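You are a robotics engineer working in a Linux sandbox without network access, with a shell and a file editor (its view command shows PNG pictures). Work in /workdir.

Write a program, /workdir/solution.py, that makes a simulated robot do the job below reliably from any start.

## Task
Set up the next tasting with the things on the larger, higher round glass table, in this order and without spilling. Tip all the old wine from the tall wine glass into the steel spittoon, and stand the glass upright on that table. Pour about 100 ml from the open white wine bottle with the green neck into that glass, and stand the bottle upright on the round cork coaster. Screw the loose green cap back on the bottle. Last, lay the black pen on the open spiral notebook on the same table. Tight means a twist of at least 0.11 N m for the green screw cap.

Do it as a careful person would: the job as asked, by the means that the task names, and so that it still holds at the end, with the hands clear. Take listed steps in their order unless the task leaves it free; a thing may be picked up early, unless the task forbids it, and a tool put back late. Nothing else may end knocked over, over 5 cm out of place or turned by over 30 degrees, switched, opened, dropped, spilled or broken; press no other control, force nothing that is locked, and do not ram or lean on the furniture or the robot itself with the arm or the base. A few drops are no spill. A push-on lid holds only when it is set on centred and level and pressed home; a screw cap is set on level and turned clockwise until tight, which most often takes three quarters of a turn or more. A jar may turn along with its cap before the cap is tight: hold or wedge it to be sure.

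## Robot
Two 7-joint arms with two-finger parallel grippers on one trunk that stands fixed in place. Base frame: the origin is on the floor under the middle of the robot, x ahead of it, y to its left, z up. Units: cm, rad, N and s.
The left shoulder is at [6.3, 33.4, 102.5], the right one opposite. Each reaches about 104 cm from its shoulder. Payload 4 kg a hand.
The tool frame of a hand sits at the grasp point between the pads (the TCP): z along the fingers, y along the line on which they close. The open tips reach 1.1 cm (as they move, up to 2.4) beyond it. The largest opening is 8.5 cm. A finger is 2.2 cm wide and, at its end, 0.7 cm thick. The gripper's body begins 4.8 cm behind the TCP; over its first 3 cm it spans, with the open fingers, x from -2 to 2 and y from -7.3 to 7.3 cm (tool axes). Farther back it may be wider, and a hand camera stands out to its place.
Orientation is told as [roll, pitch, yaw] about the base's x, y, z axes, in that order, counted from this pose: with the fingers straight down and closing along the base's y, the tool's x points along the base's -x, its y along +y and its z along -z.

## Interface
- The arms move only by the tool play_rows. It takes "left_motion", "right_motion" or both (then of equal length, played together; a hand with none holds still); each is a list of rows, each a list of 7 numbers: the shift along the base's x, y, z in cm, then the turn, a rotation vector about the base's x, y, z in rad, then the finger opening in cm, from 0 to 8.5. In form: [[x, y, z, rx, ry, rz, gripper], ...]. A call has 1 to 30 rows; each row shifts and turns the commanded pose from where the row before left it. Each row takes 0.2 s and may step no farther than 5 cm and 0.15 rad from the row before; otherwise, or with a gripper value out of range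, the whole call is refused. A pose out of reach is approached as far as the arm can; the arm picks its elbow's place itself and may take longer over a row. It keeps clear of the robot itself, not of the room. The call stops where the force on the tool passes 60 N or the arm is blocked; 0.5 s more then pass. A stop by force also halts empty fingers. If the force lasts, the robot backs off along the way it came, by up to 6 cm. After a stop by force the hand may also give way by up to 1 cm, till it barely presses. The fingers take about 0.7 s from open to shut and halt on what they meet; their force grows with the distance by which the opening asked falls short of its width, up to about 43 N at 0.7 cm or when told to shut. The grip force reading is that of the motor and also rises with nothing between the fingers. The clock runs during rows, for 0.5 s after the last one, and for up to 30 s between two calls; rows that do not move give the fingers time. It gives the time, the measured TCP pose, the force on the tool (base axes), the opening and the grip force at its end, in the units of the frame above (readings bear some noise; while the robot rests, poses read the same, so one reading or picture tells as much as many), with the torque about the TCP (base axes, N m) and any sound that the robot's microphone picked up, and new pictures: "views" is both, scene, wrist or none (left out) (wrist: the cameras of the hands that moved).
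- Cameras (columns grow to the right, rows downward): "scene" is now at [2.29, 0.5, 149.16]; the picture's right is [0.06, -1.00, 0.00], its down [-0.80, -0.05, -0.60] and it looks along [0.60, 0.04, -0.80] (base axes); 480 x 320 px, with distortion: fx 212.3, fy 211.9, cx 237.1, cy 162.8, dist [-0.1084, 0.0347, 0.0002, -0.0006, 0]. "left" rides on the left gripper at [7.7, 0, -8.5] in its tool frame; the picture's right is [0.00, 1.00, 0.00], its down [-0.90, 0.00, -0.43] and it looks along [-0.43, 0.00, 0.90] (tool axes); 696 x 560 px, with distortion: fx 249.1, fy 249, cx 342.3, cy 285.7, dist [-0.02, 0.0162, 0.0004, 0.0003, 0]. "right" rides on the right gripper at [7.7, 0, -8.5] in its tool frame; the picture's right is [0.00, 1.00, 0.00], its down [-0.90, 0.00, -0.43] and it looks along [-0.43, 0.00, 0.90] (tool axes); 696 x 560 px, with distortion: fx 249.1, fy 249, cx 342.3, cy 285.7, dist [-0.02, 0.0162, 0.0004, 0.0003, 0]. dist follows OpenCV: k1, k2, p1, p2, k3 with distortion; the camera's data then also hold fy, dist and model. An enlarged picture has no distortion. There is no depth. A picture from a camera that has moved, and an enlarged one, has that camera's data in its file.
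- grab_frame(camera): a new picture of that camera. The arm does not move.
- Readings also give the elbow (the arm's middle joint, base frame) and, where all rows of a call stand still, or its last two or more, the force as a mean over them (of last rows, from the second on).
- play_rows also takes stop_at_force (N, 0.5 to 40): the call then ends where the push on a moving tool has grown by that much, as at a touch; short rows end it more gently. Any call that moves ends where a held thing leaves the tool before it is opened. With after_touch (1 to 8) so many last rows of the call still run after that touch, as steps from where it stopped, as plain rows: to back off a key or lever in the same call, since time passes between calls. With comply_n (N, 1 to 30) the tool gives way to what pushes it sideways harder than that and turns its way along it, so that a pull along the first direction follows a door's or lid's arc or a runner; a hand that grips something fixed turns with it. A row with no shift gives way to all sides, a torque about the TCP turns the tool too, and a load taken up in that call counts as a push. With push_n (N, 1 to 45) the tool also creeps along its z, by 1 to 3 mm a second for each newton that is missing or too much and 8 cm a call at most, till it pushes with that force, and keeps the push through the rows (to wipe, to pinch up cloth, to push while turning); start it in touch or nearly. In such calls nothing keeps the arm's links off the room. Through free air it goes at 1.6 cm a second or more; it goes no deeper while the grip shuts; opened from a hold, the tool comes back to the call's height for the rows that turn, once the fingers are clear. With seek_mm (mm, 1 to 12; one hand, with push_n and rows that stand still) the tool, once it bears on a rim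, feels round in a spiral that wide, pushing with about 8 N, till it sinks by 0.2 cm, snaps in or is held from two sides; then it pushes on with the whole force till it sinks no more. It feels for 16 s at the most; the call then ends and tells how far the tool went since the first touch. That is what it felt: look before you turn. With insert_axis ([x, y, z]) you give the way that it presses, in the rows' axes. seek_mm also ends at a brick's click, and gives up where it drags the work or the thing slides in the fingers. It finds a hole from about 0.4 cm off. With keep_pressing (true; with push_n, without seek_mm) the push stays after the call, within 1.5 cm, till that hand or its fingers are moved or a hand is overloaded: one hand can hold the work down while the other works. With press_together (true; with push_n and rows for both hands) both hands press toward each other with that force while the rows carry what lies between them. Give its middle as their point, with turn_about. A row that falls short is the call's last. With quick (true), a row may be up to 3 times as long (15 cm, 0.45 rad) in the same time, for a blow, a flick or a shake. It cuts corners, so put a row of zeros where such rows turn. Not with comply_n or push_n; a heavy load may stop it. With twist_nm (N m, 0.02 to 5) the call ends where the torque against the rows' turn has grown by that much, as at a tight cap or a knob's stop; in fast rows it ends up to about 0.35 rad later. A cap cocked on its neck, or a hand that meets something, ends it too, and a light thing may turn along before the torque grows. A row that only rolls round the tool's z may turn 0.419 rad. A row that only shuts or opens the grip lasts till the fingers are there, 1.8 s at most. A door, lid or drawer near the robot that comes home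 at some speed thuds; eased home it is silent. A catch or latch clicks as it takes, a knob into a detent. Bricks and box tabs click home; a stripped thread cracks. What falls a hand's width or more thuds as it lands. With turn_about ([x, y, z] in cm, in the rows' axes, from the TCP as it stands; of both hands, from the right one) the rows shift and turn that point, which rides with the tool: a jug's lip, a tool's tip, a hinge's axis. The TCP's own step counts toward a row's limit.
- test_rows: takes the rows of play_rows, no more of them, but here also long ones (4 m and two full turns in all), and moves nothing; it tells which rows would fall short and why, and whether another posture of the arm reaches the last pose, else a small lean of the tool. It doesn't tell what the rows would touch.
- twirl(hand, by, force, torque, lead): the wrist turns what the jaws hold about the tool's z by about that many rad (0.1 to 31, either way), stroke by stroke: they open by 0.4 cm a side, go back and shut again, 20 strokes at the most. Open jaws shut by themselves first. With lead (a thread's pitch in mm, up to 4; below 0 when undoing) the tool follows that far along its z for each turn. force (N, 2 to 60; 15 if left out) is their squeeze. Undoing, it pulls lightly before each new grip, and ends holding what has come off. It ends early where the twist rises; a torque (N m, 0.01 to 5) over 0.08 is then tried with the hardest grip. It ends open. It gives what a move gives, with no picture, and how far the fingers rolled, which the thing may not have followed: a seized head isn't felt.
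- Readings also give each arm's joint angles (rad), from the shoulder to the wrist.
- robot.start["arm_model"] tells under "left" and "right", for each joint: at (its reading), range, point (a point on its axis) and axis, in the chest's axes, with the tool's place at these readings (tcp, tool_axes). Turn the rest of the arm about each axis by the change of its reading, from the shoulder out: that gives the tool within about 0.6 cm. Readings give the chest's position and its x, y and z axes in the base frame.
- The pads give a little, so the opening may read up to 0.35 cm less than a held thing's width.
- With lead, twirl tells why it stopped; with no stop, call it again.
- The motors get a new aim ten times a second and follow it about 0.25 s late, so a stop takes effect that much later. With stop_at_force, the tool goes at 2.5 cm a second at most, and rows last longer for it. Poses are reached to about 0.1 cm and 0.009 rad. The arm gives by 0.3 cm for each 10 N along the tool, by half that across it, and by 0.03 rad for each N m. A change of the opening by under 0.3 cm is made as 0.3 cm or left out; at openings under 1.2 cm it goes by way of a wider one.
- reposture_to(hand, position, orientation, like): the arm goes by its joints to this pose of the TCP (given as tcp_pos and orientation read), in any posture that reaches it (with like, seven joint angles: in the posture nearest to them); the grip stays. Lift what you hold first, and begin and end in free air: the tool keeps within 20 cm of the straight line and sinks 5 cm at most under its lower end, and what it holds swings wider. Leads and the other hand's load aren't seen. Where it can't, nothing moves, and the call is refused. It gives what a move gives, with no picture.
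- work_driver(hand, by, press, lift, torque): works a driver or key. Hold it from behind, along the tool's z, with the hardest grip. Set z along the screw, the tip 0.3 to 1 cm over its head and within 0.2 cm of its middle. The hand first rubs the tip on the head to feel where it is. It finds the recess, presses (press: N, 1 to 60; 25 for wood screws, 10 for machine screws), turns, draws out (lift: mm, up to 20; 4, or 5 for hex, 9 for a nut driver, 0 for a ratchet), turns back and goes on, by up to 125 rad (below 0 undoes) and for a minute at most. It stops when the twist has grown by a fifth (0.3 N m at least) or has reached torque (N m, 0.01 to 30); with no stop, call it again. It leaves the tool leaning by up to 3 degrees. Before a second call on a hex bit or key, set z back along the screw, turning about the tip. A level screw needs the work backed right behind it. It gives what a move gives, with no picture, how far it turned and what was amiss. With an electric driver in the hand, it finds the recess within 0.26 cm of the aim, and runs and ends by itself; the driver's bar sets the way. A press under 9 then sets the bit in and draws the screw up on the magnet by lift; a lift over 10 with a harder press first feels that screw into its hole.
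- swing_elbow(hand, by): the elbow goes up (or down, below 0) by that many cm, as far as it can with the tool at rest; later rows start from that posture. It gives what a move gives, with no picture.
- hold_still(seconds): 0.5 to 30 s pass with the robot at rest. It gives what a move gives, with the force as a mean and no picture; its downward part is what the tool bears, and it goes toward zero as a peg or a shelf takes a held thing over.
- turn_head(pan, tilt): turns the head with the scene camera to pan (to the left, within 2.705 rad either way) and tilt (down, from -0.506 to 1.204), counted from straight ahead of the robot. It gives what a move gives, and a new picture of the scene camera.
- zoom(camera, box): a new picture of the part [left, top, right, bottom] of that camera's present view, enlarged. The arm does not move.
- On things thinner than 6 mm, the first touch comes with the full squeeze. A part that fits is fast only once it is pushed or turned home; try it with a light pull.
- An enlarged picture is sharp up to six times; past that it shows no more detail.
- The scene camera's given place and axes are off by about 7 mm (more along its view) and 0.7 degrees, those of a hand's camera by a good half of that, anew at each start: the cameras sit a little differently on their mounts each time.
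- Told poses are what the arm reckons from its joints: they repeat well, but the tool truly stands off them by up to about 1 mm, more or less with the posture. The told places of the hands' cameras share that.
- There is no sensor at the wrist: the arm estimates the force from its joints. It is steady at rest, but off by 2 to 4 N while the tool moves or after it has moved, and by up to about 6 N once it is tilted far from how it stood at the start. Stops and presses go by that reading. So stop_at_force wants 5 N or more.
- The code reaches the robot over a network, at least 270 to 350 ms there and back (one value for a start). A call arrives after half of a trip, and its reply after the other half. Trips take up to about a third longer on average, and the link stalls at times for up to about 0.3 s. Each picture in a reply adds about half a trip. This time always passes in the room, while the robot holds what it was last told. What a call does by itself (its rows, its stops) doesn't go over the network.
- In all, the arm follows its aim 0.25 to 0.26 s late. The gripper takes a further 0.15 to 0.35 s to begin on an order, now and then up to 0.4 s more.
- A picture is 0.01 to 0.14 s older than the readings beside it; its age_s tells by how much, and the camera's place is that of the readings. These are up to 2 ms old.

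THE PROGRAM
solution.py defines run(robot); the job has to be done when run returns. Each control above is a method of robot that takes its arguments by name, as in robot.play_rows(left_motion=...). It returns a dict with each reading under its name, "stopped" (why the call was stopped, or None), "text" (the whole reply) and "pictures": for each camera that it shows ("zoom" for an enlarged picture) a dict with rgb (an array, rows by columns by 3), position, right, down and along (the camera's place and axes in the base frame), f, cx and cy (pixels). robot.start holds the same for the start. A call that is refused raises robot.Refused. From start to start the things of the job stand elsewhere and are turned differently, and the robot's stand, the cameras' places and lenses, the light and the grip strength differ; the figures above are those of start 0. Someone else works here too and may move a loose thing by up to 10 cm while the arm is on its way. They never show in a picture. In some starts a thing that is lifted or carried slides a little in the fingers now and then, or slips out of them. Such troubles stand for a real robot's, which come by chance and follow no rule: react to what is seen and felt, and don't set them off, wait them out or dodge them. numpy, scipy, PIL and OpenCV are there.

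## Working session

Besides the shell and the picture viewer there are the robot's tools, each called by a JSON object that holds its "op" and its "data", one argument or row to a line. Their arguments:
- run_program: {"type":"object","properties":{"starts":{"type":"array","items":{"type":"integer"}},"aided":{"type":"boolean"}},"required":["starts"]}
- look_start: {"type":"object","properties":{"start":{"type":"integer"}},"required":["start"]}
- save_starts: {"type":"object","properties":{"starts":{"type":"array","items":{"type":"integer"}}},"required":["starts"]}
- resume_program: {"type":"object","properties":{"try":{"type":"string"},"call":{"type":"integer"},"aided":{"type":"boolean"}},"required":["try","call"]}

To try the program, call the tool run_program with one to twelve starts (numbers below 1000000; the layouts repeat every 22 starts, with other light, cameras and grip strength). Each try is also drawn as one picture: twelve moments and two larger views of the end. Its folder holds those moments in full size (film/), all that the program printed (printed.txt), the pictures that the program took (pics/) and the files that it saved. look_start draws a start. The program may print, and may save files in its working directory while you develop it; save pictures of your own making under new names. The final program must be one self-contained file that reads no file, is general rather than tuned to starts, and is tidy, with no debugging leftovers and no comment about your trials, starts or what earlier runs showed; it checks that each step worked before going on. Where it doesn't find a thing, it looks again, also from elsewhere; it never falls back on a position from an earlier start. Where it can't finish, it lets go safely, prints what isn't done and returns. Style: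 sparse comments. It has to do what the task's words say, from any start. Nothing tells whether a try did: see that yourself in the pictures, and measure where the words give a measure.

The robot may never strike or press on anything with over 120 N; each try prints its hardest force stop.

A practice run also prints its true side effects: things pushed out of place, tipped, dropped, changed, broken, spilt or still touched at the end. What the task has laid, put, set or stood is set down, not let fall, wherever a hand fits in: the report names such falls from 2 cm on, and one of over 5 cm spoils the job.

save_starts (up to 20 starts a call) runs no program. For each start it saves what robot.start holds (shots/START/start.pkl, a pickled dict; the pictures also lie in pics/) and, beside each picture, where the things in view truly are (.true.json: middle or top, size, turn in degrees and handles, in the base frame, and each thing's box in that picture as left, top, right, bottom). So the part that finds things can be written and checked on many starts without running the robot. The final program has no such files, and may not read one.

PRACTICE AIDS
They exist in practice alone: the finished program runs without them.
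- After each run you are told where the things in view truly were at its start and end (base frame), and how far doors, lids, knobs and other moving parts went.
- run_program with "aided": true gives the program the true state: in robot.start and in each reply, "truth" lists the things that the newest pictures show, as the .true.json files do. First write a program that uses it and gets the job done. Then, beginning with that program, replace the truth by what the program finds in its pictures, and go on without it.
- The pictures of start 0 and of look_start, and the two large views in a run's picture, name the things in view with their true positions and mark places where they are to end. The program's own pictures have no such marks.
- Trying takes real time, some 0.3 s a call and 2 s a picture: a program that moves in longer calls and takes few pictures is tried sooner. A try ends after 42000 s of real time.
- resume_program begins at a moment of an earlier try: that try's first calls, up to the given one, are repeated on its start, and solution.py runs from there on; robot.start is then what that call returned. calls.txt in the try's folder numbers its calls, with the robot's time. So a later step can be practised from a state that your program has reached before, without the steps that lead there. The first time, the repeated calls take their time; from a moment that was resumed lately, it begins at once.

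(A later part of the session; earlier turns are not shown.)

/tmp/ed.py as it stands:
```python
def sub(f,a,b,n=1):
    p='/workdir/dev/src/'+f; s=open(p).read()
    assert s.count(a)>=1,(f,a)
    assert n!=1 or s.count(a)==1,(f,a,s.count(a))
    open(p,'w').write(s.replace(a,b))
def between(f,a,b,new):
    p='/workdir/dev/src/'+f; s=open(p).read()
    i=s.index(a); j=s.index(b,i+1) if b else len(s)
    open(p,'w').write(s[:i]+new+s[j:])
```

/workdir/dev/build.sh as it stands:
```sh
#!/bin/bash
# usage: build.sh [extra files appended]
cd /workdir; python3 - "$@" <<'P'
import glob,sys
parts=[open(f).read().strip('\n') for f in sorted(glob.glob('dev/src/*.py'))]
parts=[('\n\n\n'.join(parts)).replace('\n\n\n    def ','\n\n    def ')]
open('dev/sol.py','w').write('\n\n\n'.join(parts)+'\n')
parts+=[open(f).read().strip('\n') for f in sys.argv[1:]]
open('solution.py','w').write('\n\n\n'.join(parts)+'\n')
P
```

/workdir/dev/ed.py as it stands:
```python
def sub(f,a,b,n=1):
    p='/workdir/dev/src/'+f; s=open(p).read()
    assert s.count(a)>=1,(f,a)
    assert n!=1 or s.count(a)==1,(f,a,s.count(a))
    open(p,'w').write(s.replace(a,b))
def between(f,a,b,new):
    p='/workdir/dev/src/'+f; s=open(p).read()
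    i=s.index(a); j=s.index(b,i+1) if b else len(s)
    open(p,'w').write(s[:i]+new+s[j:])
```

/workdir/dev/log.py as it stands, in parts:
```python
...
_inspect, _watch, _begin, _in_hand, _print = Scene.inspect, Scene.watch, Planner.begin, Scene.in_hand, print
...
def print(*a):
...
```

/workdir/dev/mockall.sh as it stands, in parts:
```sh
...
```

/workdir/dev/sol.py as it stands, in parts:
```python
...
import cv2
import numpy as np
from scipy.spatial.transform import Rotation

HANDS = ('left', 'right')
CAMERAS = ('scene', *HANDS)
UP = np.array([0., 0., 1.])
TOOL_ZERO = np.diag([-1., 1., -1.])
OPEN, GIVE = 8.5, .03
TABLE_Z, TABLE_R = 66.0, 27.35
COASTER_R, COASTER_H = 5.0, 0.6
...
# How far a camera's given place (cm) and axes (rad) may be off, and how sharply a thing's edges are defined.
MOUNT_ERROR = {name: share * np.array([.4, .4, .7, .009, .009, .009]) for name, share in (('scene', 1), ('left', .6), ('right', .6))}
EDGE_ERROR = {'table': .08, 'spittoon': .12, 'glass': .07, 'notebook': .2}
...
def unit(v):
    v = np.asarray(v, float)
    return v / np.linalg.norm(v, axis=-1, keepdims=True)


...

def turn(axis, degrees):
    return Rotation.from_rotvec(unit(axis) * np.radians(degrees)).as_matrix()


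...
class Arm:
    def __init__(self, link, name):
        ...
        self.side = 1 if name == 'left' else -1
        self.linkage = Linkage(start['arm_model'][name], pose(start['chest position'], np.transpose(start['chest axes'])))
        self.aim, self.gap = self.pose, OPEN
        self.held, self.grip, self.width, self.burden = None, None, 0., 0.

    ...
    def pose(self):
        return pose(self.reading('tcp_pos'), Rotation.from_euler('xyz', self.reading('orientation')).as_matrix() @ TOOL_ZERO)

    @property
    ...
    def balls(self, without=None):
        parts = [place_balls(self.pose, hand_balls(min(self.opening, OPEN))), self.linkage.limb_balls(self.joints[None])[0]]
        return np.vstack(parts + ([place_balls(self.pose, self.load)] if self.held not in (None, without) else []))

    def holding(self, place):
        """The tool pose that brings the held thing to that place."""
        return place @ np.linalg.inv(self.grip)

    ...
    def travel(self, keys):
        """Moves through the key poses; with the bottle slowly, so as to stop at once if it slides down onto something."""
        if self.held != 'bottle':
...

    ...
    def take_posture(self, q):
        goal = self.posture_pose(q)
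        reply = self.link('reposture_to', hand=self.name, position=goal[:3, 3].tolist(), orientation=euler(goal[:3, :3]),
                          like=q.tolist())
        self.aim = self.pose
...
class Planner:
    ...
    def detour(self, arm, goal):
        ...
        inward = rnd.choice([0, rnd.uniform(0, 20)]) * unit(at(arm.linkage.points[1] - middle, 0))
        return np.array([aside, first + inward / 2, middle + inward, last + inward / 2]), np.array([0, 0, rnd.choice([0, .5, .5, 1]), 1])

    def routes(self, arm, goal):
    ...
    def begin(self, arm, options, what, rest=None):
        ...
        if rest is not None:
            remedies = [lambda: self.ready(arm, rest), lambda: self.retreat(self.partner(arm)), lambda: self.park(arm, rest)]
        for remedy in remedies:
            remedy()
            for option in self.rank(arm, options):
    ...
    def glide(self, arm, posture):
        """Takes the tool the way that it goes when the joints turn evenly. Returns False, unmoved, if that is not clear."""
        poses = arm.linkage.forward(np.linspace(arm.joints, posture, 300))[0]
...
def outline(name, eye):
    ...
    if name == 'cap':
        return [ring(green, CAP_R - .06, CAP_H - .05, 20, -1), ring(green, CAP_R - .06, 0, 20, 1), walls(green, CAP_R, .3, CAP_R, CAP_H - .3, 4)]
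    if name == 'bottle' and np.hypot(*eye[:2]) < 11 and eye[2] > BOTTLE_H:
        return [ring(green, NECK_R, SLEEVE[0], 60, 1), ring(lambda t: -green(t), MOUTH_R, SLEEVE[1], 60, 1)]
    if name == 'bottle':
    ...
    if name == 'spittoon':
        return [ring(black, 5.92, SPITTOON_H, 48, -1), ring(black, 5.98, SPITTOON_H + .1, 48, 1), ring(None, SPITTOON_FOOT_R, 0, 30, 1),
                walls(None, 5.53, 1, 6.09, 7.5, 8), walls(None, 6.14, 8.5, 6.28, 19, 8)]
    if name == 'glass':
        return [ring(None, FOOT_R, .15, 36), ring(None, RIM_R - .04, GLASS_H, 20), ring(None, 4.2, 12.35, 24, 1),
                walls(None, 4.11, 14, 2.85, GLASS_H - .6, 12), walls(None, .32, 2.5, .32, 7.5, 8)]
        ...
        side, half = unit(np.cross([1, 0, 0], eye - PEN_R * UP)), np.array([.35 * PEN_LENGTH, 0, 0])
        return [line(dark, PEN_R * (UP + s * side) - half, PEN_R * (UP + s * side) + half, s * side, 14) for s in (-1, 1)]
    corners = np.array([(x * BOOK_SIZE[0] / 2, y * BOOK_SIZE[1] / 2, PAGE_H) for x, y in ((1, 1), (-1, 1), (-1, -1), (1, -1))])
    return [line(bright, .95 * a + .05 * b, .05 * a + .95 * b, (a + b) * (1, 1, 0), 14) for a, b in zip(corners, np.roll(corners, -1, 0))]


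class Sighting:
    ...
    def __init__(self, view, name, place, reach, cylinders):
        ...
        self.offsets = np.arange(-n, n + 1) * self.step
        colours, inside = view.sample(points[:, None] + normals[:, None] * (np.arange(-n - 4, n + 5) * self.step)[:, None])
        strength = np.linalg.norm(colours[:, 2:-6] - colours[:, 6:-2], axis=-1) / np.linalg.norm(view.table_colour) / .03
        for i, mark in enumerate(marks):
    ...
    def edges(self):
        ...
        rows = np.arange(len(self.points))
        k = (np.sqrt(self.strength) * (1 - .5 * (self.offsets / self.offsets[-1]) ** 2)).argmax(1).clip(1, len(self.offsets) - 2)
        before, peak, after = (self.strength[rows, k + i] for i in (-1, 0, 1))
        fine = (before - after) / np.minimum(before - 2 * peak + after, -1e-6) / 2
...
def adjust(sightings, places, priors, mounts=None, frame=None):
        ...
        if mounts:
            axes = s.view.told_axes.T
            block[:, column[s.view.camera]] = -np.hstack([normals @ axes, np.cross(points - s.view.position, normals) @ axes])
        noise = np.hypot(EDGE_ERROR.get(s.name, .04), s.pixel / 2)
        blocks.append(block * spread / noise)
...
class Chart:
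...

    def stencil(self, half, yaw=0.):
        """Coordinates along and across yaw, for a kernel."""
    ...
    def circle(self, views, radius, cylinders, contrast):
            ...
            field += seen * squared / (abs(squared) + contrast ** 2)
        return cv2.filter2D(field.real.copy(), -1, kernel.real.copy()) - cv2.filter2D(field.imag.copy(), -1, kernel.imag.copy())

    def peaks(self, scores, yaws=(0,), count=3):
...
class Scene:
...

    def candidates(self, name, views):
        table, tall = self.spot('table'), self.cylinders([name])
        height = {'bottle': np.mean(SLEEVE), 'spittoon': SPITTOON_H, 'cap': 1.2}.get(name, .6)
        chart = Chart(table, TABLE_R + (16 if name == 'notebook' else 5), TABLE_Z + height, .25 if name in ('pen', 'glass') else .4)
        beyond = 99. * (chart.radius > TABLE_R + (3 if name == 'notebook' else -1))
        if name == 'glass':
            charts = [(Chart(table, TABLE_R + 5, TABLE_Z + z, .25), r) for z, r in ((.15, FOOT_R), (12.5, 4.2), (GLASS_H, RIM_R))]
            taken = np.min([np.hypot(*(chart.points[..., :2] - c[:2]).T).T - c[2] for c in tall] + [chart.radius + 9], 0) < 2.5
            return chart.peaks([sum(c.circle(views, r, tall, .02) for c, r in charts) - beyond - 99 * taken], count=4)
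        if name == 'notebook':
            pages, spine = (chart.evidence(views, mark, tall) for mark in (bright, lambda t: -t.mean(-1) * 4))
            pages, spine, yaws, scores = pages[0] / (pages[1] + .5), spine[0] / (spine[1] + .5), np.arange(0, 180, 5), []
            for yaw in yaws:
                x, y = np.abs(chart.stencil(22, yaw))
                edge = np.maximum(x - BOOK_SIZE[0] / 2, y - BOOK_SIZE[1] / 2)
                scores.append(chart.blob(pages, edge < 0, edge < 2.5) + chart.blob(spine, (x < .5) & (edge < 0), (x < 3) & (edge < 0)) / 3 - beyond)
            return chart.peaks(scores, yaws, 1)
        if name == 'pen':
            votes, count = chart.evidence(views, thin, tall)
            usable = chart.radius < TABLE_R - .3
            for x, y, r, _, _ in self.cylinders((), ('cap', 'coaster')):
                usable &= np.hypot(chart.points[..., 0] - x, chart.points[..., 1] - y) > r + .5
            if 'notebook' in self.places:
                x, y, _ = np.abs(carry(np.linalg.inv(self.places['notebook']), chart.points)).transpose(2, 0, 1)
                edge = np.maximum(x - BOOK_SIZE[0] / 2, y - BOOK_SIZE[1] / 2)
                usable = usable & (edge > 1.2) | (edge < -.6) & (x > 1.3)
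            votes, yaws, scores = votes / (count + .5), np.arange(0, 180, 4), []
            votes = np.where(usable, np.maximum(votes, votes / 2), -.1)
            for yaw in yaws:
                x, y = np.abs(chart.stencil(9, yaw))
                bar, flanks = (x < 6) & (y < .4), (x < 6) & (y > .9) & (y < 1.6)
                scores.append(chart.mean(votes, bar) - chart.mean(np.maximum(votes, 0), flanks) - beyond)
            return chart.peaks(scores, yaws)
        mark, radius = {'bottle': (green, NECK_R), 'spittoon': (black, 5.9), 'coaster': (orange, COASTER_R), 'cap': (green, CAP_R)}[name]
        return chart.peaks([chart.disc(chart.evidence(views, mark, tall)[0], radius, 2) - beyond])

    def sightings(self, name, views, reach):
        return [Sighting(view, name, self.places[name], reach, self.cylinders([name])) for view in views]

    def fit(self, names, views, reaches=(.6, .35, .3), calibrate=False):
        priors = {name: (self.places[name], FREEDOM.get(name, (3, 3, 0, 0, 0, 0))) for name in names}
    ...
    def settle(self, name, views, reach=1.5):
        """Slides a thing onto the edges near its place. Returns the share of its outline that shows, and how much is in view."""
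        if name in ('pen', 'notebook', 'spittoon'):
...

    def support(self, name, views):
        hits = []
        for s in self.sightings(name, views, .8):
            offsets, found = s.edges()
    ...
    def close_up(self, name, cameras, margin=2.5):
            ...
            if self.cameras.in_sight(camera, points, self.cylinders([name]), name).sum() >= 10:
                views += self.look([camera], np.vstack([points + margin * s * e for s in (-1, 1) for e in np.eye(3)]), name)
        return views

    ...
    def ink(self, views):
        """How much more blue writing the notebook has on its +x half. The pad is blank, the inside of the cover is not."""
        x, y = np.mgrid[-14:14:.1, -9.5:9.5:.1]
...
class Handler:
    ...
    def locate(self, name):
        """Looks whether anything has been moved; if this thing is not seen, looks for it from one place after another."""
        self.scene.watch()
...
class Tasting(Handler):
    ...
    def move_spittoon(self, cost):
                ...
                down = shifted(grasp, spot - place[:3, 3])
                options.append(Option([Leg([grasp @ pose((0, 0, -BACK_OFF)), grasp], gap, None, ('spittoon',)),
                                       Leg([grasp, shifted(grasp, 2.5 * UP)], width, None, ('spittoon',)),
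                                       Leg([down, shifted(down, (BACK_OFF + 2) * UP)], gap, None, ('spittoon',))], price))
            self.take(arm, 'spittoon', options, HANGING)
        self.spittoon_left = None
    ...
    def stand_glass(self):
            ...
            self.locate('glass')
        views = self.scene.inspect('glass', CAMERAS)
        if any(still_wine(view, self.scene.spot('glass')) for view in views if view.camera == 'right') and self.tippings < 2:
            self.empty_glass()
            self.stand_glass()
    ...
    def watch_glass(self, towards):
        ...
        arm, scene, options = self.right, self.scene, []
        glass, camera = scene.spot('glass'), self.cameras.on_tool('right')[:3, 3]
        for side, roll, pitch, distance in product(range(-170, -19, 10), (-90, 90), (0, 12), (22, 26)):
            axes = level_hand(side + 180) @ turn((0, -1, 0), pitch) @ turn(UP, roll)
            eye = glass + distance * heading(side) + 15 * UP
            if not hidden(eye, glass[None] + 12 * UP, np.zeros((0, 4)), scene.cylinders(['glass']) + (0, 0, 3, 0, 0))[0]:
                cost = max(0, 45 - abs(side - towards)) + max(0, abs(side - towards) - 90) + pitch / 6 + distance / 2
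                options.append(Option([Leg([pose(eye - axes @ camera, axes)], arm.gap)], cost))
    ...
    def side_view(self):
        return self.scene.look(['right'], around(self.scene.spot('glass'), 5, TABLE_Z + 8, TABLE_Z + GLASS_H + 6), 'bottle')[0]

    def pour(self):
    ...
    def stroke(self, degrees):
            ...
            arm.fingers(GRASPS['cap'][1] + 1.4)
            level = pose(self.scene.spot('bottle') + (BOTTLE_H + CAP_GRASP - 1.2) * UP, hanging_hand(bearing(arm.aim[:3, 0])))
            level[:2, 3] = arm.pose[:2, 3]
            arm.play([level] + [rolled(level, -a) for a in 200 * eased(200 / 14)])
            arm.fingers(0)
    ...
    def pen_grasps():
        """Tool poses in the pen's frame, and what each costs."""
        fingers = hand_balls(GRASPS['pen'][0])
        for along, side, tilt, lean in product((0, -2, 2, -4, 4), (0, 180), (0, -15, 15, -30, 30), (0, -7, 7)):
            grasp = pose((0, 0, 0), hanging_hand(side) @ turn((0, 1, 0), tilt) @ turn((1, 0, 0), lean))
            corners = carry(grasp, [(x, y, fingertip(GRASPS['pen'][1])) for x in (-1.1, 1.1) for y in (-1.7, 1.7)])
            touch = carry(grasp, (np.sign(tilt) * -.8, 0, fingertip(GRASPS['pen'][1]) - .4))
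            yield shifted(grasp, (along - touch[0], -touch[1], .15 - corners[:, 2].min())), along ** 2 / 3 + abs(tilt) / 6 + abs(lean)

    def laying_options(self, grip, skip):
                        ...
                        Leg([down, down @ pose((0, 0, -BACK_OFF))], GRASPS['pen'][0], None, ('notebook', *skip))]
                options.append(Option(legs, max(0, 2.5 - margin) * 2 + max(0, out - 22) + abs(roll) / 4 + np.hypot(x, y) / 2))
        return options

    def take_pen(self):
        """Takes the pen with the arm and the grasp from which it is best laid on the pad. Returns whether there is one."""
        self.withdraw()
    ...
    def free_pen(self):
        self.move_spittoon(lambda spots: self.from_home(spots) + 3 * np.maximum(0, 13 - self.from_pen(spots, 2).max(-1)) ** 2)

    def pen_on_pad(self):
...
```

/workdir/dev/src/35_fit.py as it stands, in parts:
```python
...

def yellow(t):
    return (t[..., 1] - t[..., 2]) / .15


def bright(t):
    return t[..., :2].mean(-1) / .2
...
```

```bash
cd /workdir/dev && cp sol.py /tmp/sol_before.py && sed -i 's/np\.linalg\.inv(/inv(/g; s/np\.linalg\.norm(/norm(/g' src/*.py && python3 - <<'E'
from ed import *
import re,glob
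sub('10_head.py',"import numpy as np\n","import numpy as np\nfrom numpy.linalg import inv, norm\n")
sub('10_head.py','''def turn(axis, degrees):
    return Rotation.from_rotvec(unit(axis) * np.radians(degrees)).as_matrix()
''','''def spun(vector):
    return Rotation.from_rotvec(vector).as_matrix()


def turn(axis, degrees):
    return spun(unit(axis) * np.radians(degrees))
''')
for f in glob.glob('src/*.py'):
    s=open(f).read()
    t=re.sub(r'Rotation\.from_rotvec\(((?!vector)[^()]*)\)\.as_matrix\(\)',r'spun(\1)',s)
    open(f,'w').write(t)
sub('10_head.py',"MOUNT_ERROR = {name: share * np.array([.4, .4, .7, .009, .009, .009]) for name, share in (('scene', 1), ('left', .6), ('right', .6))}",
 "MOUNT_ERROR = {name: (.6 if name in HANDS else 1) * np.array([.4, .4, .7, .009, .009, .009]) for name in CAMERAS}")
sub('20_arm.py',"""        self.linkage = Linkage(start['arm_model'][name], pose(start['chest position'], np.transpose(start['chest axes'])))
""","""        chest = pose(start['chest position'], np.transpose(start['chest axes']))
        self.linkage = Linkage(start['arm_model'][name], chest)
""")
sub('20_arm.py',"""        return pose(self.reading('tcp_pos'), Rotation.from_euler('xyz', self.reading('orientation')).as_matrix() @ TOOL_ZERO)
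""","""        axes = Rotation.from_euler('xyz', self.reading('orientation')).as_matrix()
        return pose(self.reading('tcp_pos'), axes @ TOOL_ZERO)
""")
sub('20_arm.py',"""        parts = [place_balls(self.pose, hand_balls(min(self.opening, OPEN))), self.linkage.limb_balls(self.joints[None])[0]]
        return np.vstack(parts + ([place_balls(self.pose, self.load)] if self.held not in (None, without) else []))
""","""        parts = [hand_balls(min(self.opening, OPEN))] + ([] if self.held in (None, without) else [self.load])
        return np.vstack([place_balls(self.pose, np.vstack(parts)), self.linkage.limb_balls(self.joints[None])[0]])
""")
sub('20_arm.py','''"""Moves through the key poses; with the bottle slowly, so as to stop at once if it slides down onto something."""''',
 '''"""Moves through the key poses; with the bottle slowly, so as to stop if it slides down onto something."""''')
sub('20_arm.py',"""        reply = self.link('reposture_to', hand=self.name, position=goal[:3, 3].tolist(), orientation=euler(goal[:3, :3]),
                          like=q.tolist())""","""        reply = self.link('reposture_to', hand=self.name, position=goal[:3, 3].tolist(),
                          orientation=euler(goal[:3, :3]), like=q.tolist())""")
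sub('20_arm.py',"""        return np.array([aside, first + inward / 2, middle + inward, last + inward / 2]), np.array([0, 0, rnd.choice([0, .5, .5, 1]), 1])
""","""        points = np.array([aside, first + inward / 2, middle + inward, last + inward / 2])
        return points, np.array([0, 0, rnd.choice([0, .5, .5, 1]), 1])
""")
sub('20_arm.py',"""            remedies = [lambda: self.ready(arm, rest), lambda: self.retreat(self.partner(arm)), lambda: self.park(arm, rest)]
""","""            remedies = [lambda: self.ready(arm, rest), lambda: self.retreat(self.partner(arm)),
                        lambda: self.park(arm, rest)]
""")
sub('20_arm.py','''"""Takes the tool the way that it goes when the joints turn evenly. Returns False, unmoved, if that is not clear."""''',
 '''"""Moves the tool as it goes when the joints turn evenly. Returns False, unmoved, if that is not clear."""''')
sub('35_fit.py',"""        return [ring(green, CAP_R - .06, CAP_H - .05, 20, -1), ring(green, CAP_R - .06, 0, 20, 1), walls(green, CAP_R, .3, CAP_R, CAP_H - .3, 4)]
""","""        return [ring(green, CAP_R - .06, CAP_H - .05, 20, -1), ring(green, CAP_R - .06, 0, 20, 1),
                walls(green, CAP_R, .3, CAP_R, CAP_H - .3, 4)]
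""")
sub('35_fit.py',"""        return [ring(black, 5.92, SPITTOON_H, 48, -1), ring(black, 5.98, SPITTOON_H + .1, 48, 1), ring(None, SPITTOON_FOOT_R, 0, 30, 1),
                walls(None, 5.53, 1, 6.09, 7.5, 8), walls(None, 6.14, 8.5, 6.28, 19, 8)]
""","""        return [ring(black, 5.92, SPITTOON_H, 48, -1), ring(black, 5.98, SPITTOON_H + .1, 48, 1),
                ring(None, SPITTOON_FOOT_R, 0, 30, 1), walls(None, 5.53, 1, 6.09, 7.5, 8),
                walls(None, 6.14, 8.5, 6.28, 19, 8)]
""")
sub('35_fit.py',"""        return [line(dark, PEN_R * (UP + s * side) - half, PEN_R * (UP + s * side) + half, s * side, 14) for s in (-1, 1)]
    corners = np.array([(x * BOOK_SIZE[0] / 2, y * BOOK_SIZE[1] / 2, PAGE_H) for x, y in ((1, 1), (-1, 1), (-1, -1), (1, -1))])
    return [line(bright, .95 * a + .05 * b, .05 * a + .95 * b, (a + b) * (1, 1, 0), 14) for a, b in zip(corners, np.roll(corners, -1, 0))]
""","""        return [line(dark, PEN_R * (UP + out) - half, PEN_R * (UP + out) + half, out, 14) for out in (-side, side)]
    corners = np.array([(1, 1, 2), (-1, 1, 2), (-1, -1, 2), (1, -1, 2)]) * (*BOOK_SIZE, PAGE_H) / 2
    return [line(bright, .95 * a + .05 * b, .05 * a + .95 * b, (a + b) * (1, 1, 0), 14)
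            for a, b in zip(corners, np.roll(corners, -1, 0))]
""")
sub('35_fit.py',"""        colours, inside = view.sample(points[:, None] + normals[:, None] * (np.arange(-n - 4, n + 5) * self.step)[:, None])
""","""        across = np.arange(-n - 4, n + 5)[:, None] * self.step
        colours, inside = view.sample(points[:, None] + normals[:, None] * across)
""")
sub('35_fit.py',"""        k = (np.sqrt(self.strength) * (1 - .5 * (self.offsets / self.offsets[-1]) ** 2)).argmax(1).clip(1, len(self.offsets) - 2)
""","""        nearness = 1 - .5 * (self.offsets / self.offsets[-1]) ** 2
        k = (np.sqrt(self.strength) * nearness).argmax(1).clip(1, len(self.offsets) - 2)
""")
sub('35_fit.py',"""            axes = s.view.told_axes.T
            block[:, column[s.view.camera]] = -np.hstack([normals @ axes, np.cross(points - s.view.position, normals) @ axes])
""","""            axes, origin = s.view.told_axes.T, s.view.position
            block[:, column[s.view.camera]] = -np.hstack([normals @ axes, np.cross(points - origin, normals) @ axes])
""")
sub('35_fit.py',"""        return cv2.filter2D(field.real.copy(), -1, kernel.real.copy()) - cv2.filter2D(field.imag.copy(), -1, kernel.imag.copy())
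""","""        real, imaginary = (cv2.filter2D(part(field).copy(), -1, part(kernel).copy()) for part in (np.real, np.imag))
        return real - imaginary
""")
between('40_scene.py',"    def candidates(self, name, views):","    def sightings(self",'''    def candidates(self, name, views):
        """The places on the table that look most like the thing."""
        table, tall = self.spot('table'), self.cylinders([name])
        height = {'bottle': np.mean(SLEEVE), 'spittoon': SPITTOON_H, 'cap': 1.2}.get(name, .6)
        half, overhang = (TABLE_R + 16, 3) if name == 'notebook' else (TABLE_R + 5, -1)
        chart = Chart(table, half, TABLE_Z + height, .25 if name in ('pen', 'glass') else .4)
        beyond = 99. * (chart.radius > TABLE_R + overhang)
        if name == 'glass':
            rings = ((.15, FOOT_R), (12.5, 4.2), (GLASS_H, RIM_R))
            score = sum(Chart(table, half, TABLE_Z + z, chart.cell).circle(views, r, tall, .02) for z, r in rings)
            for x, y, r, _, _ in tall:
                beyond[chart.distance(x, y) < r + 2.5] = 99
            return chart.peaks([score - beyond], count=4)
        if name == 'notebook':
            yaws = np.arange(0, 180, 5)
            return chart.peaks(self.notebook_scores(chart, views, yaws) - beyond, yaws, 1)
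        if name == 'pen':
            yaws = np.arange(0, 180, 4)
            return chart.peaks(self.pen_scores(chart, views, yaws) - beyond, yaws)
        mark, radius = {'bottle': (green, NECK_R), 'spittoon': (black, 5.9), 'coaster': (orange, COASTER_R),
                        'cap': (green, CAP_R)}[name]
        return chart.peaks([chart.disc(chart.evidence(views, mark, tall)[0], radius, 2) - beyond])

    def notebook_scores(self, chart, views, yaws):
        found = (chart.evidence(views, mark, self.cylinders()) for mark in (bright, lambda t: -t.mean(-1) * 4))
        (pages, spine), scores = (votes / (count + .5) for votes, count in found), []
        for yaw in yaws:
            x, y = np.abs(chart.stencil(22, yaw))
            edge = np.maximum(x - BOOK_SIZE[0] / 2, y - BOOK_SIZE[1] / 2)
            scores.append(chart.blob(pages, edge < 0, edge < 2.5)
                          + chart.blob(spine, (x < .5) & (edge < 0), (x < 3) & (edge < 0)) / 3)
        return np.array(scores)

    def pen_scores(self, chart, views, yaws):
        votes, count = chart.evidence(views, thin, self.cylinders())
        usable = chart.radius < TABLE_R - .3
        for x, y, r, _, _ in self.cylinders((), ('cap', 'coaster')):
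            usable &= chart.distance(x, y) > r + .5
        if 'notebook' in self.places:
            x, y, _ = np.abs(carry(inv(self.places['notebook']), chart.points)).transpose(2, 0, 1)
            edge = np.maximum(x - BOOK_SIZE[0] / 2, y - BOOK_SIZE[1] / 2)
            usable = usable & (edge > 1.2) | (edge < -.6) & (x > 1.3)
        votes, scores = votes / (count + .5), []
        votes = np.where(usable, np.maximum(votes, votes / 2), -.1)
        for yaw in yaws:
            x, y = np.abs(chart.stencil(9, yaw))
            bar, flanks = (x < 6) & (y < .4), (x < 6) & (y > .9) & (y < 1.6)
            scores.append(chart.mean(votes, bar) - chart.mean(np.maximum(votes, 0), flanks))
        return np.array(scores)

''')
sub('35_fit.py','''    def stencil(self, half, yaw=0.):''','''    def distance(self, x, y):
        return norm(self.points[..., :2] - (x, y), axis=-1)

    def stencil(self, half, yaw=0.):''')
sub('40_scene.py','''"""Slides a thing onto the edges near its place. Returns the share of its outline that shows, and how much is in view."""''',
 '''"""Slides a thing onto the edges near its place, and returns its support there."""''')
sub('40_scene.py','''    def support(self, name, views):
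''','''    def support(self, name, views):
        """The share of a thing's outline that shows as edges, and how many of its points are in view."""
''')
sub('40_scene.py',"""            points = carry(place, np.vstack([part[1] for part in outline(name, carry(inv(place), self.cameras.eye(camera)))]))
""","""            parts = outline(name, carry(inv(place), self.cameras.eye(camera)))
            points = carry(place, np.vstack([part[1] for part in parts]))
""")
sub('40_scene.py',"""                views += self.look([camera], np.vstack([points + margin * s * e for s in (-1, 1) for e in np.eye(3)]), name)
""","""                padded = np.vstack([points + margin * s * e for s in (-1, 1) for e in np.eye(3)])
                views += self.look([camera], padded, name)
""")
sub('40_scene.py','''"""How much more blue writing the notebook has on its +x half. The pad is blank, the inside of the cover is not."""''',
 '''"""How much more blue writing the notebook has on its +x half: the cover's inside has some, the pad none."""''')
sub('50_steps.py','''"""Looks whether anything has been moved; if this thing is not seen, looks for it from one place after another."""''',
 '''"""Looks whether anything has been moved; if this thing is not seen, looks for it from other places."""''')
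sub('60_job.py',"""                options.append(Option([Leg([grasp @ pose((0, 0, -BACK_OFF)), grasp], gap, None, ('spittoon',)),
                                       Leg([grasp, shifted(grasp, 2.5 * UP)], width, None, ('spittoon',)),
                                       Leg([down, shifted(down, (BACK_OFF + 2) * UP)], gap, None, ('spittoon',))], price))
""","""                legs = [Leg([grasp @ pose((0, 0, -BACK_OFF)), grasp], gap, None, ('spittoon',)),
                        Leg([grasp, shifted(grasp, 2.5 * UP)], width, None, ('spittoon',)),
                        Leg([down, shifted(down, (BACK_OFF + 2) * UP)], gap, None, ('spittoon',))]
                options.append(Option(legs, price))
""")
sub('60_job.py',"""        views = self.scene.inspect('glass', CAMERAS)
        if any(still_wine(view, self.scene.spot('glass')) for view in views if view.camera == 'right') and self.tippings < 2:
""","""        views = [view for view in self.scene.inspect('glass', CAMERAS) if view.camera == 'right']
        if any(still_wine(view, self.scene.spot('glass')) for view in views) and self.tippings < 2:
""")
sub('60_job.py',"""            if not hidden(eye, glass[None] + 12 * UP, np.zeros((0, 4)), scene.cylinders(['glass']) + (0, 0, 3, 0, 0))[0]:
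""","""            if not hidden(eye, glass[None] + 12 * UP, np.zeros((0, 4)), others)[0]:
""")
sub('60_job.py',"""        glass, camera = scene.spot('glass'), self.cameras.on_tool('right')[:3, 3]
""","""        glass, camera = scene.spot('glass'), self.cameras.on_tool('right')[:3, 3]
        others = scene.cylinders(['glass']) + (0, 0, 3, 0, 0)
""")
sub('60_job.py',"""        return self.scene.look(['right'], around(self.scene.spot('glass'), 5, TABLE_Z + 8, TABLE_Z + GLASS_H + 6), 'bottle')[0]
""","""        bowl = around(self.scene.spot('glass'), 5, TABLE_Z + 8, TABLE_Z + GLASS_H + 6)
        return self.scene.look(['right'], bowl, 'bottle')[0]
""")
sub('70_finish.py',"""            level = pose(self.scene.spot('bottle') + (BOTTLE_H + CAP_GRASP - 1.2) * UP, hanging_hand(bearing(arm.aim[:3, 0])))
            level[:2, 3] = arm.pose[:2, 3]
""","""            height = self.scene.spot('bottle')[2] + BOTTLE_H + CAP_GRASP - 1.2
            level = pose(at(arm.pose[:2, 3], height), hanging_hand(bearing(arm.aim[:3, 0])))
""")
sub('70_finish.py',"""        fingers = hand_balls(GRASPS['pen'][0])
        for along""","""        tip = fingertip(GRASPS['pen'][1])
        for along""")
sub('70_finish.py',"""            corners = carry(grasp, [(x, y, fingertip(GRASPS['pen'][1])) for x in (-1.1, 1.1) for y in (-1.7, 1.7)])
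            touch = carry(grasp, (np.sign(tilt) * -.8, 0, fingertip(GRASPS['pen'][1]) - .4))
            yield shifted(grasp, (along - touch[0], -touch[1], .15 - corners[:, 2].min())), along ** 2 / 3 + abs(tilt) / 6 + abs(lean)
""","""            corners = carry(grasp, [(x, y, tip) for x in (-1.1, 1.1) for y in (-1.7, 1.7)])
            touch = carry(grasp, (np.sign(tilt) * -.8, 0, tip - .4))
            grasp = shifted(grasp, (along - touch[0], -touch[1], .15 - corners[:, 2].min()))
            yield grasp, along ** 2 / 3 + abs(tilt) / 6 + abs(lean)
""")
sub('70_finish.py',"""                options.append(Option(legs, max(0, 2.5 - margin) * 2 + max(0, out - 22) + abs(roll) / 4 + np.hypot(x, y) / 2))
""","""                cost = 2 * max(0, 2.5 - margin) + max(0, out - 22) + abs(roll) / 4 + np.hypot(x, y) / 2
                options.append(Option(legs, cost))
""")
sub('70_finish.py','''"""Takes the pen with the arm and the grasp from which it is best laid on the pad. Returns whether there is one."""''',
 '''"""Takes the pen with the arm and grasp from which it is best laid on the pad. Returns False if none will do."""''')
sub('70_finish.py',"""        self.move_spittoon(lambda spots: self.from_home(spots) + 3 * np.maximum(0, 13 - self.from_pen(spots, 2).max(-1)) ** 2)
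""","""        def cost(spots):
            return self.from_home(spots) + 3 * np.maximum(0, 13 - self.from_pen(spots, 2).max(-1)) ** 2
        self.move_spittoon(cost)
""")
E
cd src; awk 'length>120 {print FILENAME":"FNR": "$0}' *.py; cd /workdir; dev/build.sh; python3 -m pyflakes solution.py 2>&1 | head; python3 -m pycodestyle --max-line-length=120 solution.py 2>&1 | head; wc -l solution.py; cat dev/t6.py
```

```text
python3.13: No module named pyflakes
python3.13: No module named pycodestyle
1974 solution.py
from data import *
import time,types
NAMES={'coaster':'coaster','bottle':'white wine bottle','glass':'wine glass','spittoon':'steel spittoon','pen':'black ballpoint pen','notebook':'open spiral notebook'}
def err(sc,n,th):
    T=np.array(th['high glass table']['top'])
    if n=='table': return sc.spot(n)[:2]-T[:2]
    if n=='cap': return sc.spot(n)[:2]-T[:2]-[-1,11.5]
    if NAMES[n] not in th: return np.array([np.nan]*2)
    t=th[NAMES[n]]; c=np.array(t['centre'][:2])
    if n=='spittoon': return carry(sc.places[n],10.4*UP)[:2]-c
    if n=='notebook':
        l=carry(np.linalg.inv(sc.places[n]),at(c,66)); return np.array([abs(l[0])-7.5,l[1]])
    return sc.spot(n)[:2]-c
if __name__=='__main__':
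  for s in STARTS:
    V,M,th,st=load(s); sc=Scene(types.SimpleNamespace(mounts=M)); t0=time.process_time()
    W=[View(st['pictures'][c],c,M[c],V[0].blockers) for c in ('scene','left','right')]
    sc.find_table(W)
    o=f'{s} T{err(sc,"table",th).round(1)}'
    for v in V: sc.expose(v)
    for n in ('spittoon','bottle','coaster'):
        sc.places[n]=sc.candidates(n,V)[0]; o+=f' {n[:3]}{np.linalg.norm(err(sc,n,th)):.1f}'
    sc.fit(['table','spittoon','bottle','coaster'],V,(2,1.5,1,.6,.4,.3),True)
    o+=' |'
    for n in ('notebook','glass','cap','pen'):
        res=[]
        for c in sc.candidates(n,V):
            sc.places[n]=c; e=np.linalg.norm(err(sc,n,th)); sup=sc.settle(n,V); res.append((sup,e,sc.places[n]))
        sc.places[n]=res[0][2]
        o+=f' {n[:3]}{res[0][1]:.1f} '+','.join(f'{r[0][0]*100:.0f}' for r in res)
    sc.fit(['table','spittoon','bottle','coaster','glass','cap'],V,(.35,.3),True)
    print(o,'|',' '.join(f'{n[:3]}{np.linalg.norm(err(sc,n,th)):.2f}' for n in sc.places),f'{time.process_time()-t0:.1f}s')
```

```bash
cd /workdir/dev && export OMP_NUM_THREADS=1; (python3 t6.py > /tmp/t6_new.txt 2>&1; mkdir -p /tmp/old && cp *.py /tmp/old/ && cp /tmp/sol_before.py /tmp/old/sol.py && cd /tmp/old && python3 t6.py > /tmp/t6_old.txt 2>&1); diff <(sed 's/ [0-9.]*s$//' /tmp/t6_old.txt) <(sed 's/ [0-9.]*s$//' /tmp/t6_new.txt) && echo same; cut -c1-220 /tmp/t6_new.txt; head -5 data.py
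```

```text
same
22 T[0.7 0.4] spi0.2 bot0.2 coa0.6 | not0.5 79 gla0.1 57,56,11,14 cap0.3 91,0,0 pen0.8 65,56,64 | tab0.08 spi0.02 bot0.08 coa0.08 not0.08 gla0.05 cap0.15 pen0.55 3.9s
23 T[-0.1  0. ] spi1.7 bot0.8 coa0.7 | not0.4 74 gla0.3 52,22,15,33 cap0.4 94,0,12 pen0.9 52,50,36 | tab0.23 spi0.22 bot0.21 coa0.21 not0.27 gla0.18 cap0.29 pen0.95 3.7s
24 T[-0.1  0.1] spi0.6 bot0.9 coa0.4 | not0.4 88 gla0.2 50,22,16,16 cap0.1 91,0,0 pen0.2 81,73,62 | tab0.16 spi0.15 bot0.14 coa0.15 not0.09 gla0.12 cap0.10 pen0.26 3.7s
25 T[0.5 0.2] spi1.3 bot0.9 coa0.8 | not0.1 94 gla0.1 45,25,31,14 cap0.4 83,0,0 pen1.0 100,100,50 | tab0.28 spi0.23 bot0.24 coa0.26 not0.34 gla0.19 cap0.37 pen1.05 3.7s
26 T[-0.1  0.7] spi0.2 bot1.3 coa0.5 | not0.3 91 gla0.1 46,26,26,26 cap0.2 96,0,0 pen0.9 77,60,49 | tab0.05 spi0.05 bot0.07 coa0.06 not0.11 gla0.06 cap0.05 pen0.77 3.8s
27 T[ 0.2 -0.2] spi0.6 bot1.0 coa0.6 | not0.3 92 gla0.3 47,26,21,15 cap0.3 97,0,0 pen0.8 52,44,43 | tab0.19 spi0.20 bot0.20 coa0.17 not0.19 gla0.19 cap0.22 pen0.54 3.9s
28 T[-0.3  0.2] spi0.2 bot0.2 coa0.7 | not0.4 92 gla0.1 46,16,23,17 cap0.3 86,0,0 pen0.8 74,52,57 | tab0.07 spi0.06 bot0.14 coa0.09 not0.18 gla0.07 cap0.14 pen0.77 3.8s
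29 T[-0.5 -0. ] spi1.5 bot1.7 coa0.7 | not0.3 91 gla0.2 46,14,13,22 cap0.2 87,0,0 pen1.3 63,42,40 | tab0.07 spi0.12 bot0.12 coa0.05 not0.08 gla0.11 cap0.16 pen1.05 3.8s
30 T[ 0.7 -0.7] spi0.1 bot0.6 coa0.6 | not0.3 80 gla0.1 43,25,8,26 cap0.1 94,0,0 pen0.7 87,74,72 | tab0.19 spi0.15 bot0.11 coa0.16 not0.10 gla0.12 cap0.13 pen0.62 3.7s
31 T[ 0.4 -0.1] spi0.3 bot0.4 coa0.4 | not0.5 89 gla0.1 50,20,21,14 cap0.2 96,0,0 pen0.9 73,57,61 | tab0.03 spi0.07 bot0.06 coa0.08 not0.12 gla0.09 cap0.07 pen0.87 3.7s
32 T[0.2 0. ] spi0.2 bot0.6 coa0.7 | not0.3 90 gla0.0 44,27,28,32 cap0.2 95,0,0 pen0.6 83,75,72 | tab0.08 spi0.11 bot0.07 coa0.05 not0.20 gla0.02 cap0.04 pen0.49 3.8s
33 T[0.5 0. ] spi0.2 bot0.3 coa0.3 | not0.9 99 gla0.1 51,18,26,29 cap0.3 88,0,0 pen0.5 65,59,61 | tab0.14 spi0.03 bot0.12 coa0.13 not0.11 gla0.06 cap0.14 pen0.35 3.7s
34 T[-0.3 -0.3] spi0.4 bot0.3 coa0.1 | not0.5 99 gla0.2 49,26,25,16 cap0.1 99,2,0 pen0.3 38,43,43 | tab0.21 spi0.13 bot0.17 coa0.18 not0.27 gla0.12 cap0.17 pen0.35 3.7s
35 T[ 0.3 -0.3] spi0.3 bot0.7 coa0.5 | not0.4 78 gla0.1 39,23,17,24 cap0.3 82,0,0 pen0.5 71,55,68 | tab0.20 spi0.06 bot0.12 coa0.17 not0.39 gla0.10 cap0.06 pen0.49 3.7s
36 T[-0.  -0.1] spi0.2 bot1.1 coa0.1 | not0.2 76 gla0.2 56,30,15,32 cap0.3 95,0,0 pen0.9 70,45,52 | tab0.07 spi0.09 bot0.09 coa0.07 not0.16 gla0.09 cap0.12 pen0.85 3.7s
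37 T[ 0.1 -0.5] spi0.2 bot0.4 coa0.4 | not0.3 90 gla0.4 40,28,21,17 cap0.2 90,0,0 pen0.5 75,64,57 | tab0.20 spi0.19 bot0.14 coa0.15 not0.16 gla0.20 cap0.17 pen0.40 3.7s
38 T[ 0.5 -0.7] spi0.7 bot0.6 coa0.0 | not0.5 98 gla0.1 47,16,24,12 cap0.2 95,0,0 pen0.5 69,62,52 | tab0.03 spi0.07 bot0.12 coa0.03 not0.04 gla0.05 cap0.10 pen0.23 3.6s
39 T[-0.6  0.2] spi0.2 bot1.2 coa0.7 | not0.5 77 gla0.1 42,15,26,15 cap0.2 90,15,0 pen1.3 31,32,31 | tab0.23 spi0.13 bot0.12 coa0.16 not0.31 gla0.19 cap0.16 pen1.24 3.6s
41 T[ 0.2 -0.3] spi1.0 bot0.6 coa0.2 | not0.6 89 gla0.4 48,18,12,11 cap0.1 89,0,0 pen0.6 68,64,59 | tab0.32 spi0.24 bot0.20 coa0.34 not0.27 gla0.25 cap0.23 pen0.45 3.6s
42 T[-0.3  0.2] spi0.3 bot1.2 coa0.2 | not0.4 92 gla0.0 58,23,12,26 cap0.1 96,5,0 pen1.1 79,71,58 | tab0.11 spi0.11 bot0.11 coa0.13 not0.06 gla0.06 cap0.10 pen1.11 3.6s
43 T[-0.3 -0.4] spi0.4 bot0.6 coa0.5 | not0.5 93 gla0.2 43,27,16,20 cap0.3 94,94,0 pen1.1 70,51,55 | tab0.12 spi0.12 bot0.13 coa0.12 not0.13 gla0.09 cap0.10 pen1.08 3.8s
import glob,pickle,sys,numpy as np,cv2
sys.path.insert(0,'/workdir/dev')
import sol
from sol import *
FILES={int(f.split('start')[1].split('/')[0]):f for f in sorted(glob.glob('/workdir/runs/*/survey.pkl'))}
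```

```bash
cd /workdir && bash dev/mockall.sh; python3 - <<'E'
import ast,re
s=open('/workdir/dev/sol.py').read(); t=ast.parse(s)
names={}
for n in ast.walk(t):
    if isinstance(n,(ast.FunctionDef,ast.ClassDef)): names[n.name]=1
for n in t.body:
    if isinstance(n,ast.Assign):
        for x in ast.walk(n.targets[0]):
            if isinstance(x,ast.Name): names[x.id]=1
print([k for k in names if len(re.findall(r'\b'+k+r'\b',s))<2])
for f in ast.walk(t):
    if isinstance(f,ast.FunctionDef):
        st={n.id for n in ast.walk(f) if isinstance(n,ast.Name) and isinstance(n.ctx,ast.Store)}|{a.arg for a in f.args.args}
        ld={n.id for n in ast.walk(f) if isinstance(n,ast.Name) and isinstance(n.ctx,ast.Load)}
        u=st-ld-{'_','self'}
        if u: print(f.name,u)
# continuation alignment
import tokenize,io
stack=[];last=0
for tok in tokenize.generate_tokens(io.StringIO(s).readline):
    if tok.type in (tokenize.NL,tokenize.NEWLINE,tokenize.COMMENT,tokenize.INDENT,tokenize.DEDENT): continue
    if stack and tok.start[0]!=last and tok.start[1]!=stack[-1] and tok.string not in ')]}' and tok.start[1]!=4: print('align',tok.start[0],tok.line.rstrip())
    last=tok.end[0]
    if tok.type==tokenize.OP and tok.string in '([{': stack.append(tok.end[1])
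    if tok.type==tokenize.OP and tok.string in ')]}': stack.pop()
E
```

```text
22 7s calls 74 t123+137 [-15. -15.] glaR:0 spiR:33 glaR:8 botL:0 glaR:21 glaL:61 botL:0 capL:21 botL:174 penR:94 notR:34
23 7s calls 89 t117+172 [-21.  -6.] glaR:0 spiR:40 glaR:3 botL:0 glaR:11 glaL:58 botL:23 capL:23 botL:174 spiR:9 spiR:10 penR:85 notR:17 spiR:2 spiR:4
24 7s calls 83 t121+153 [-16. -14.] glaR:0 spiR:33 glaR:24 botL:0 glaR:20 glaL:63 botL:0 capL:21 botL:174 spiR:5 spiR:5 penL:108 notL:15
25 7s calls 90 t117+174 [-15. -15.] glaR:0 spiR:44 glaR:10 botL:0 glaR:20 glaL:61 botL:1 capL:21 botL:174 spiR:7 spiR:8 penL:93 notL:9 spiR:0 spiR:0
26 8s calls 77 t122+150 [-18. -12.] glaR:0 spiR:33 glaR:18 botL:0 glaR:11 glaL:64 botL:0 capL:21 botL:174 penL:69 notL:10
27 6s calls 74 t121+137 [-18. -12.] glaR:0 spiR:33 glaR:24 botL:0 glaR:11 glaL:66 botL:0 capL:21 botL:174 penR:69 notR:12
28 6s calls 74 t121+139 [-15. -15.] glaR:0 spiR:33 glaR:8 botL:0 glaR:22 glaL:61 botL:1 capL:21 botL:174 penR:88 notR:13
29 8s calls 93 t114+191 [-16. -14.] glaR:0 spiR:53 glaR:29 botL:0 glaR:14 glaL:69 botL:0 capL:21 botL:174 spiR:5 spiR:5 penL:77 notL:15 spiR:0 spiR:0
30 6s calls 76 t121+142 [-19. -10.] glaR:0 spiR:33 glaR:14 botL:18 glaR:11 glaL:65 botL:1 capL:21 botL:174 penR:69 notR:10
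31 7s calls 74 t125+139 [-12.  -8.] glaR:0 spiR:33 glaR:73 botL:0 glaR:11 glaL:69 botL:1 capL:21 botL:174 penR:69 notR:9
32 6s calls 75 t122+141 [-15. -12.] glaR:5 spiR:33 glaR:88 botL:19 glaR:11 glaL:77 botL:3 capL:21 botL:174 penR:71 notR:9
33 10s calls 76 t124+149 [-20.  -8.] glaR:0 spiR:33 glaR:29 botL:15 glaR:11 glaL:60 botL:4 capL:21 botL:174 penR:68 notR:10
34 7s calls 83 t117+163 [-18. -12.] glaR:0 spiR:33 glaR:5 botL:0 glaR:13 glaL:60 botL:1 capL:21 botL:174 spiR:3 spiR:3 penR:95 notR:18
35 8s calls 77 t134+142 [-18. -12.] glaR:7 spiR:33 glaR:42 botL:2 glaR:11 glaL:72 botL:1 capL:21 botL:174 penL:75 notL:9
36 6s calls 76 t121+149 [-15. -15.] glaR:0 spiR:33 glaR:31 botL:0 glaR:24 glaL:61 botL:1 capL:21 botL:174 penR:116 notR:38
37 7s calls 75 t124+139 [-19. -10.] glaR:0 spiR:34 glaR:10 botL:0 glaR:11 glaL:59 botL:0 capL:21 botL:174 penR:74 notR:11
38 7s calls 75 t122+139 [-19. -10.] glaR:0 spiR:33 glaR:19 botL:0 glaR:11 glaL:63 botL:0 capL:21 botL:174 penR:75 notR:16
39 8s calls 77 t124+149 [-19. -10.] glaR:2 spiR:33 glaR:8 botL:0 glaR:11 glaL:59 botL:1 capL:21 botL:174 penR:71 notR:72
41 6s calls 85 t134+151 [-19.  -3.] spiR:13 spiR:20 glaR:0 spiR:34 glaR:0 botL:2 glaR:11 glaL:58 botL:30 capL:21 botL:174 penR:76 notR:10
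42 6s calls 77 t120+143 [-16. -14.] glaR:0 spiR:34 glaR:48 botL:0 glaR:11 glaL:70 botL:1 capL:21 botL:174 penL:70 notL:9
43 7s calls 80 t120+164 [-15. -15.] glaR:0 spiR:33 glaR:16 botL:0 glaR:14 glaL:64 botL:0 capL:21 botL:174 penR:109 notR:35
['yellow', 'run', '__call__']
```

```bash
cd /workdir/dev && python3 - <<'E'
from ed import *
sub('35_fit.py','''def yellow(t):
    return (t[..., 1] - t[..., 2]) / .15


''','')
E
cat > semi.py <<'E'
_play = Arm.play


def _upright_play(self, poses, **options):
    if self.held in ('glass', 'bottle'):
        limit = np.cos(np.radians(20 if self.held == 'glass' else 50))
        poses = [p for p in poses if (p @ self.grip)[2, 2] > limit]
        if poses and max(norm(difference(self.aim, poses[0])[0]) / 4, norm(difference(self.aim, poses[0])[1]) / .14) > 1:
            poses = [*trace([self.aim, poses[0]])[1:-1], *poses]
    return _play(self, poses, **options)


def _no_dose(self, arm, tilted):
    _print('old wine', round(still_wine(self.side_view(), self.scene.spot('glass'))), 'tippings', self.tippings)
    self.poured = 100


Arm.play, Tasting.dose = _upright_play, _no_dose
E
cd .. && dev/build.sh dev/log.py dev/semi.py
```

```text
(no output)
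```

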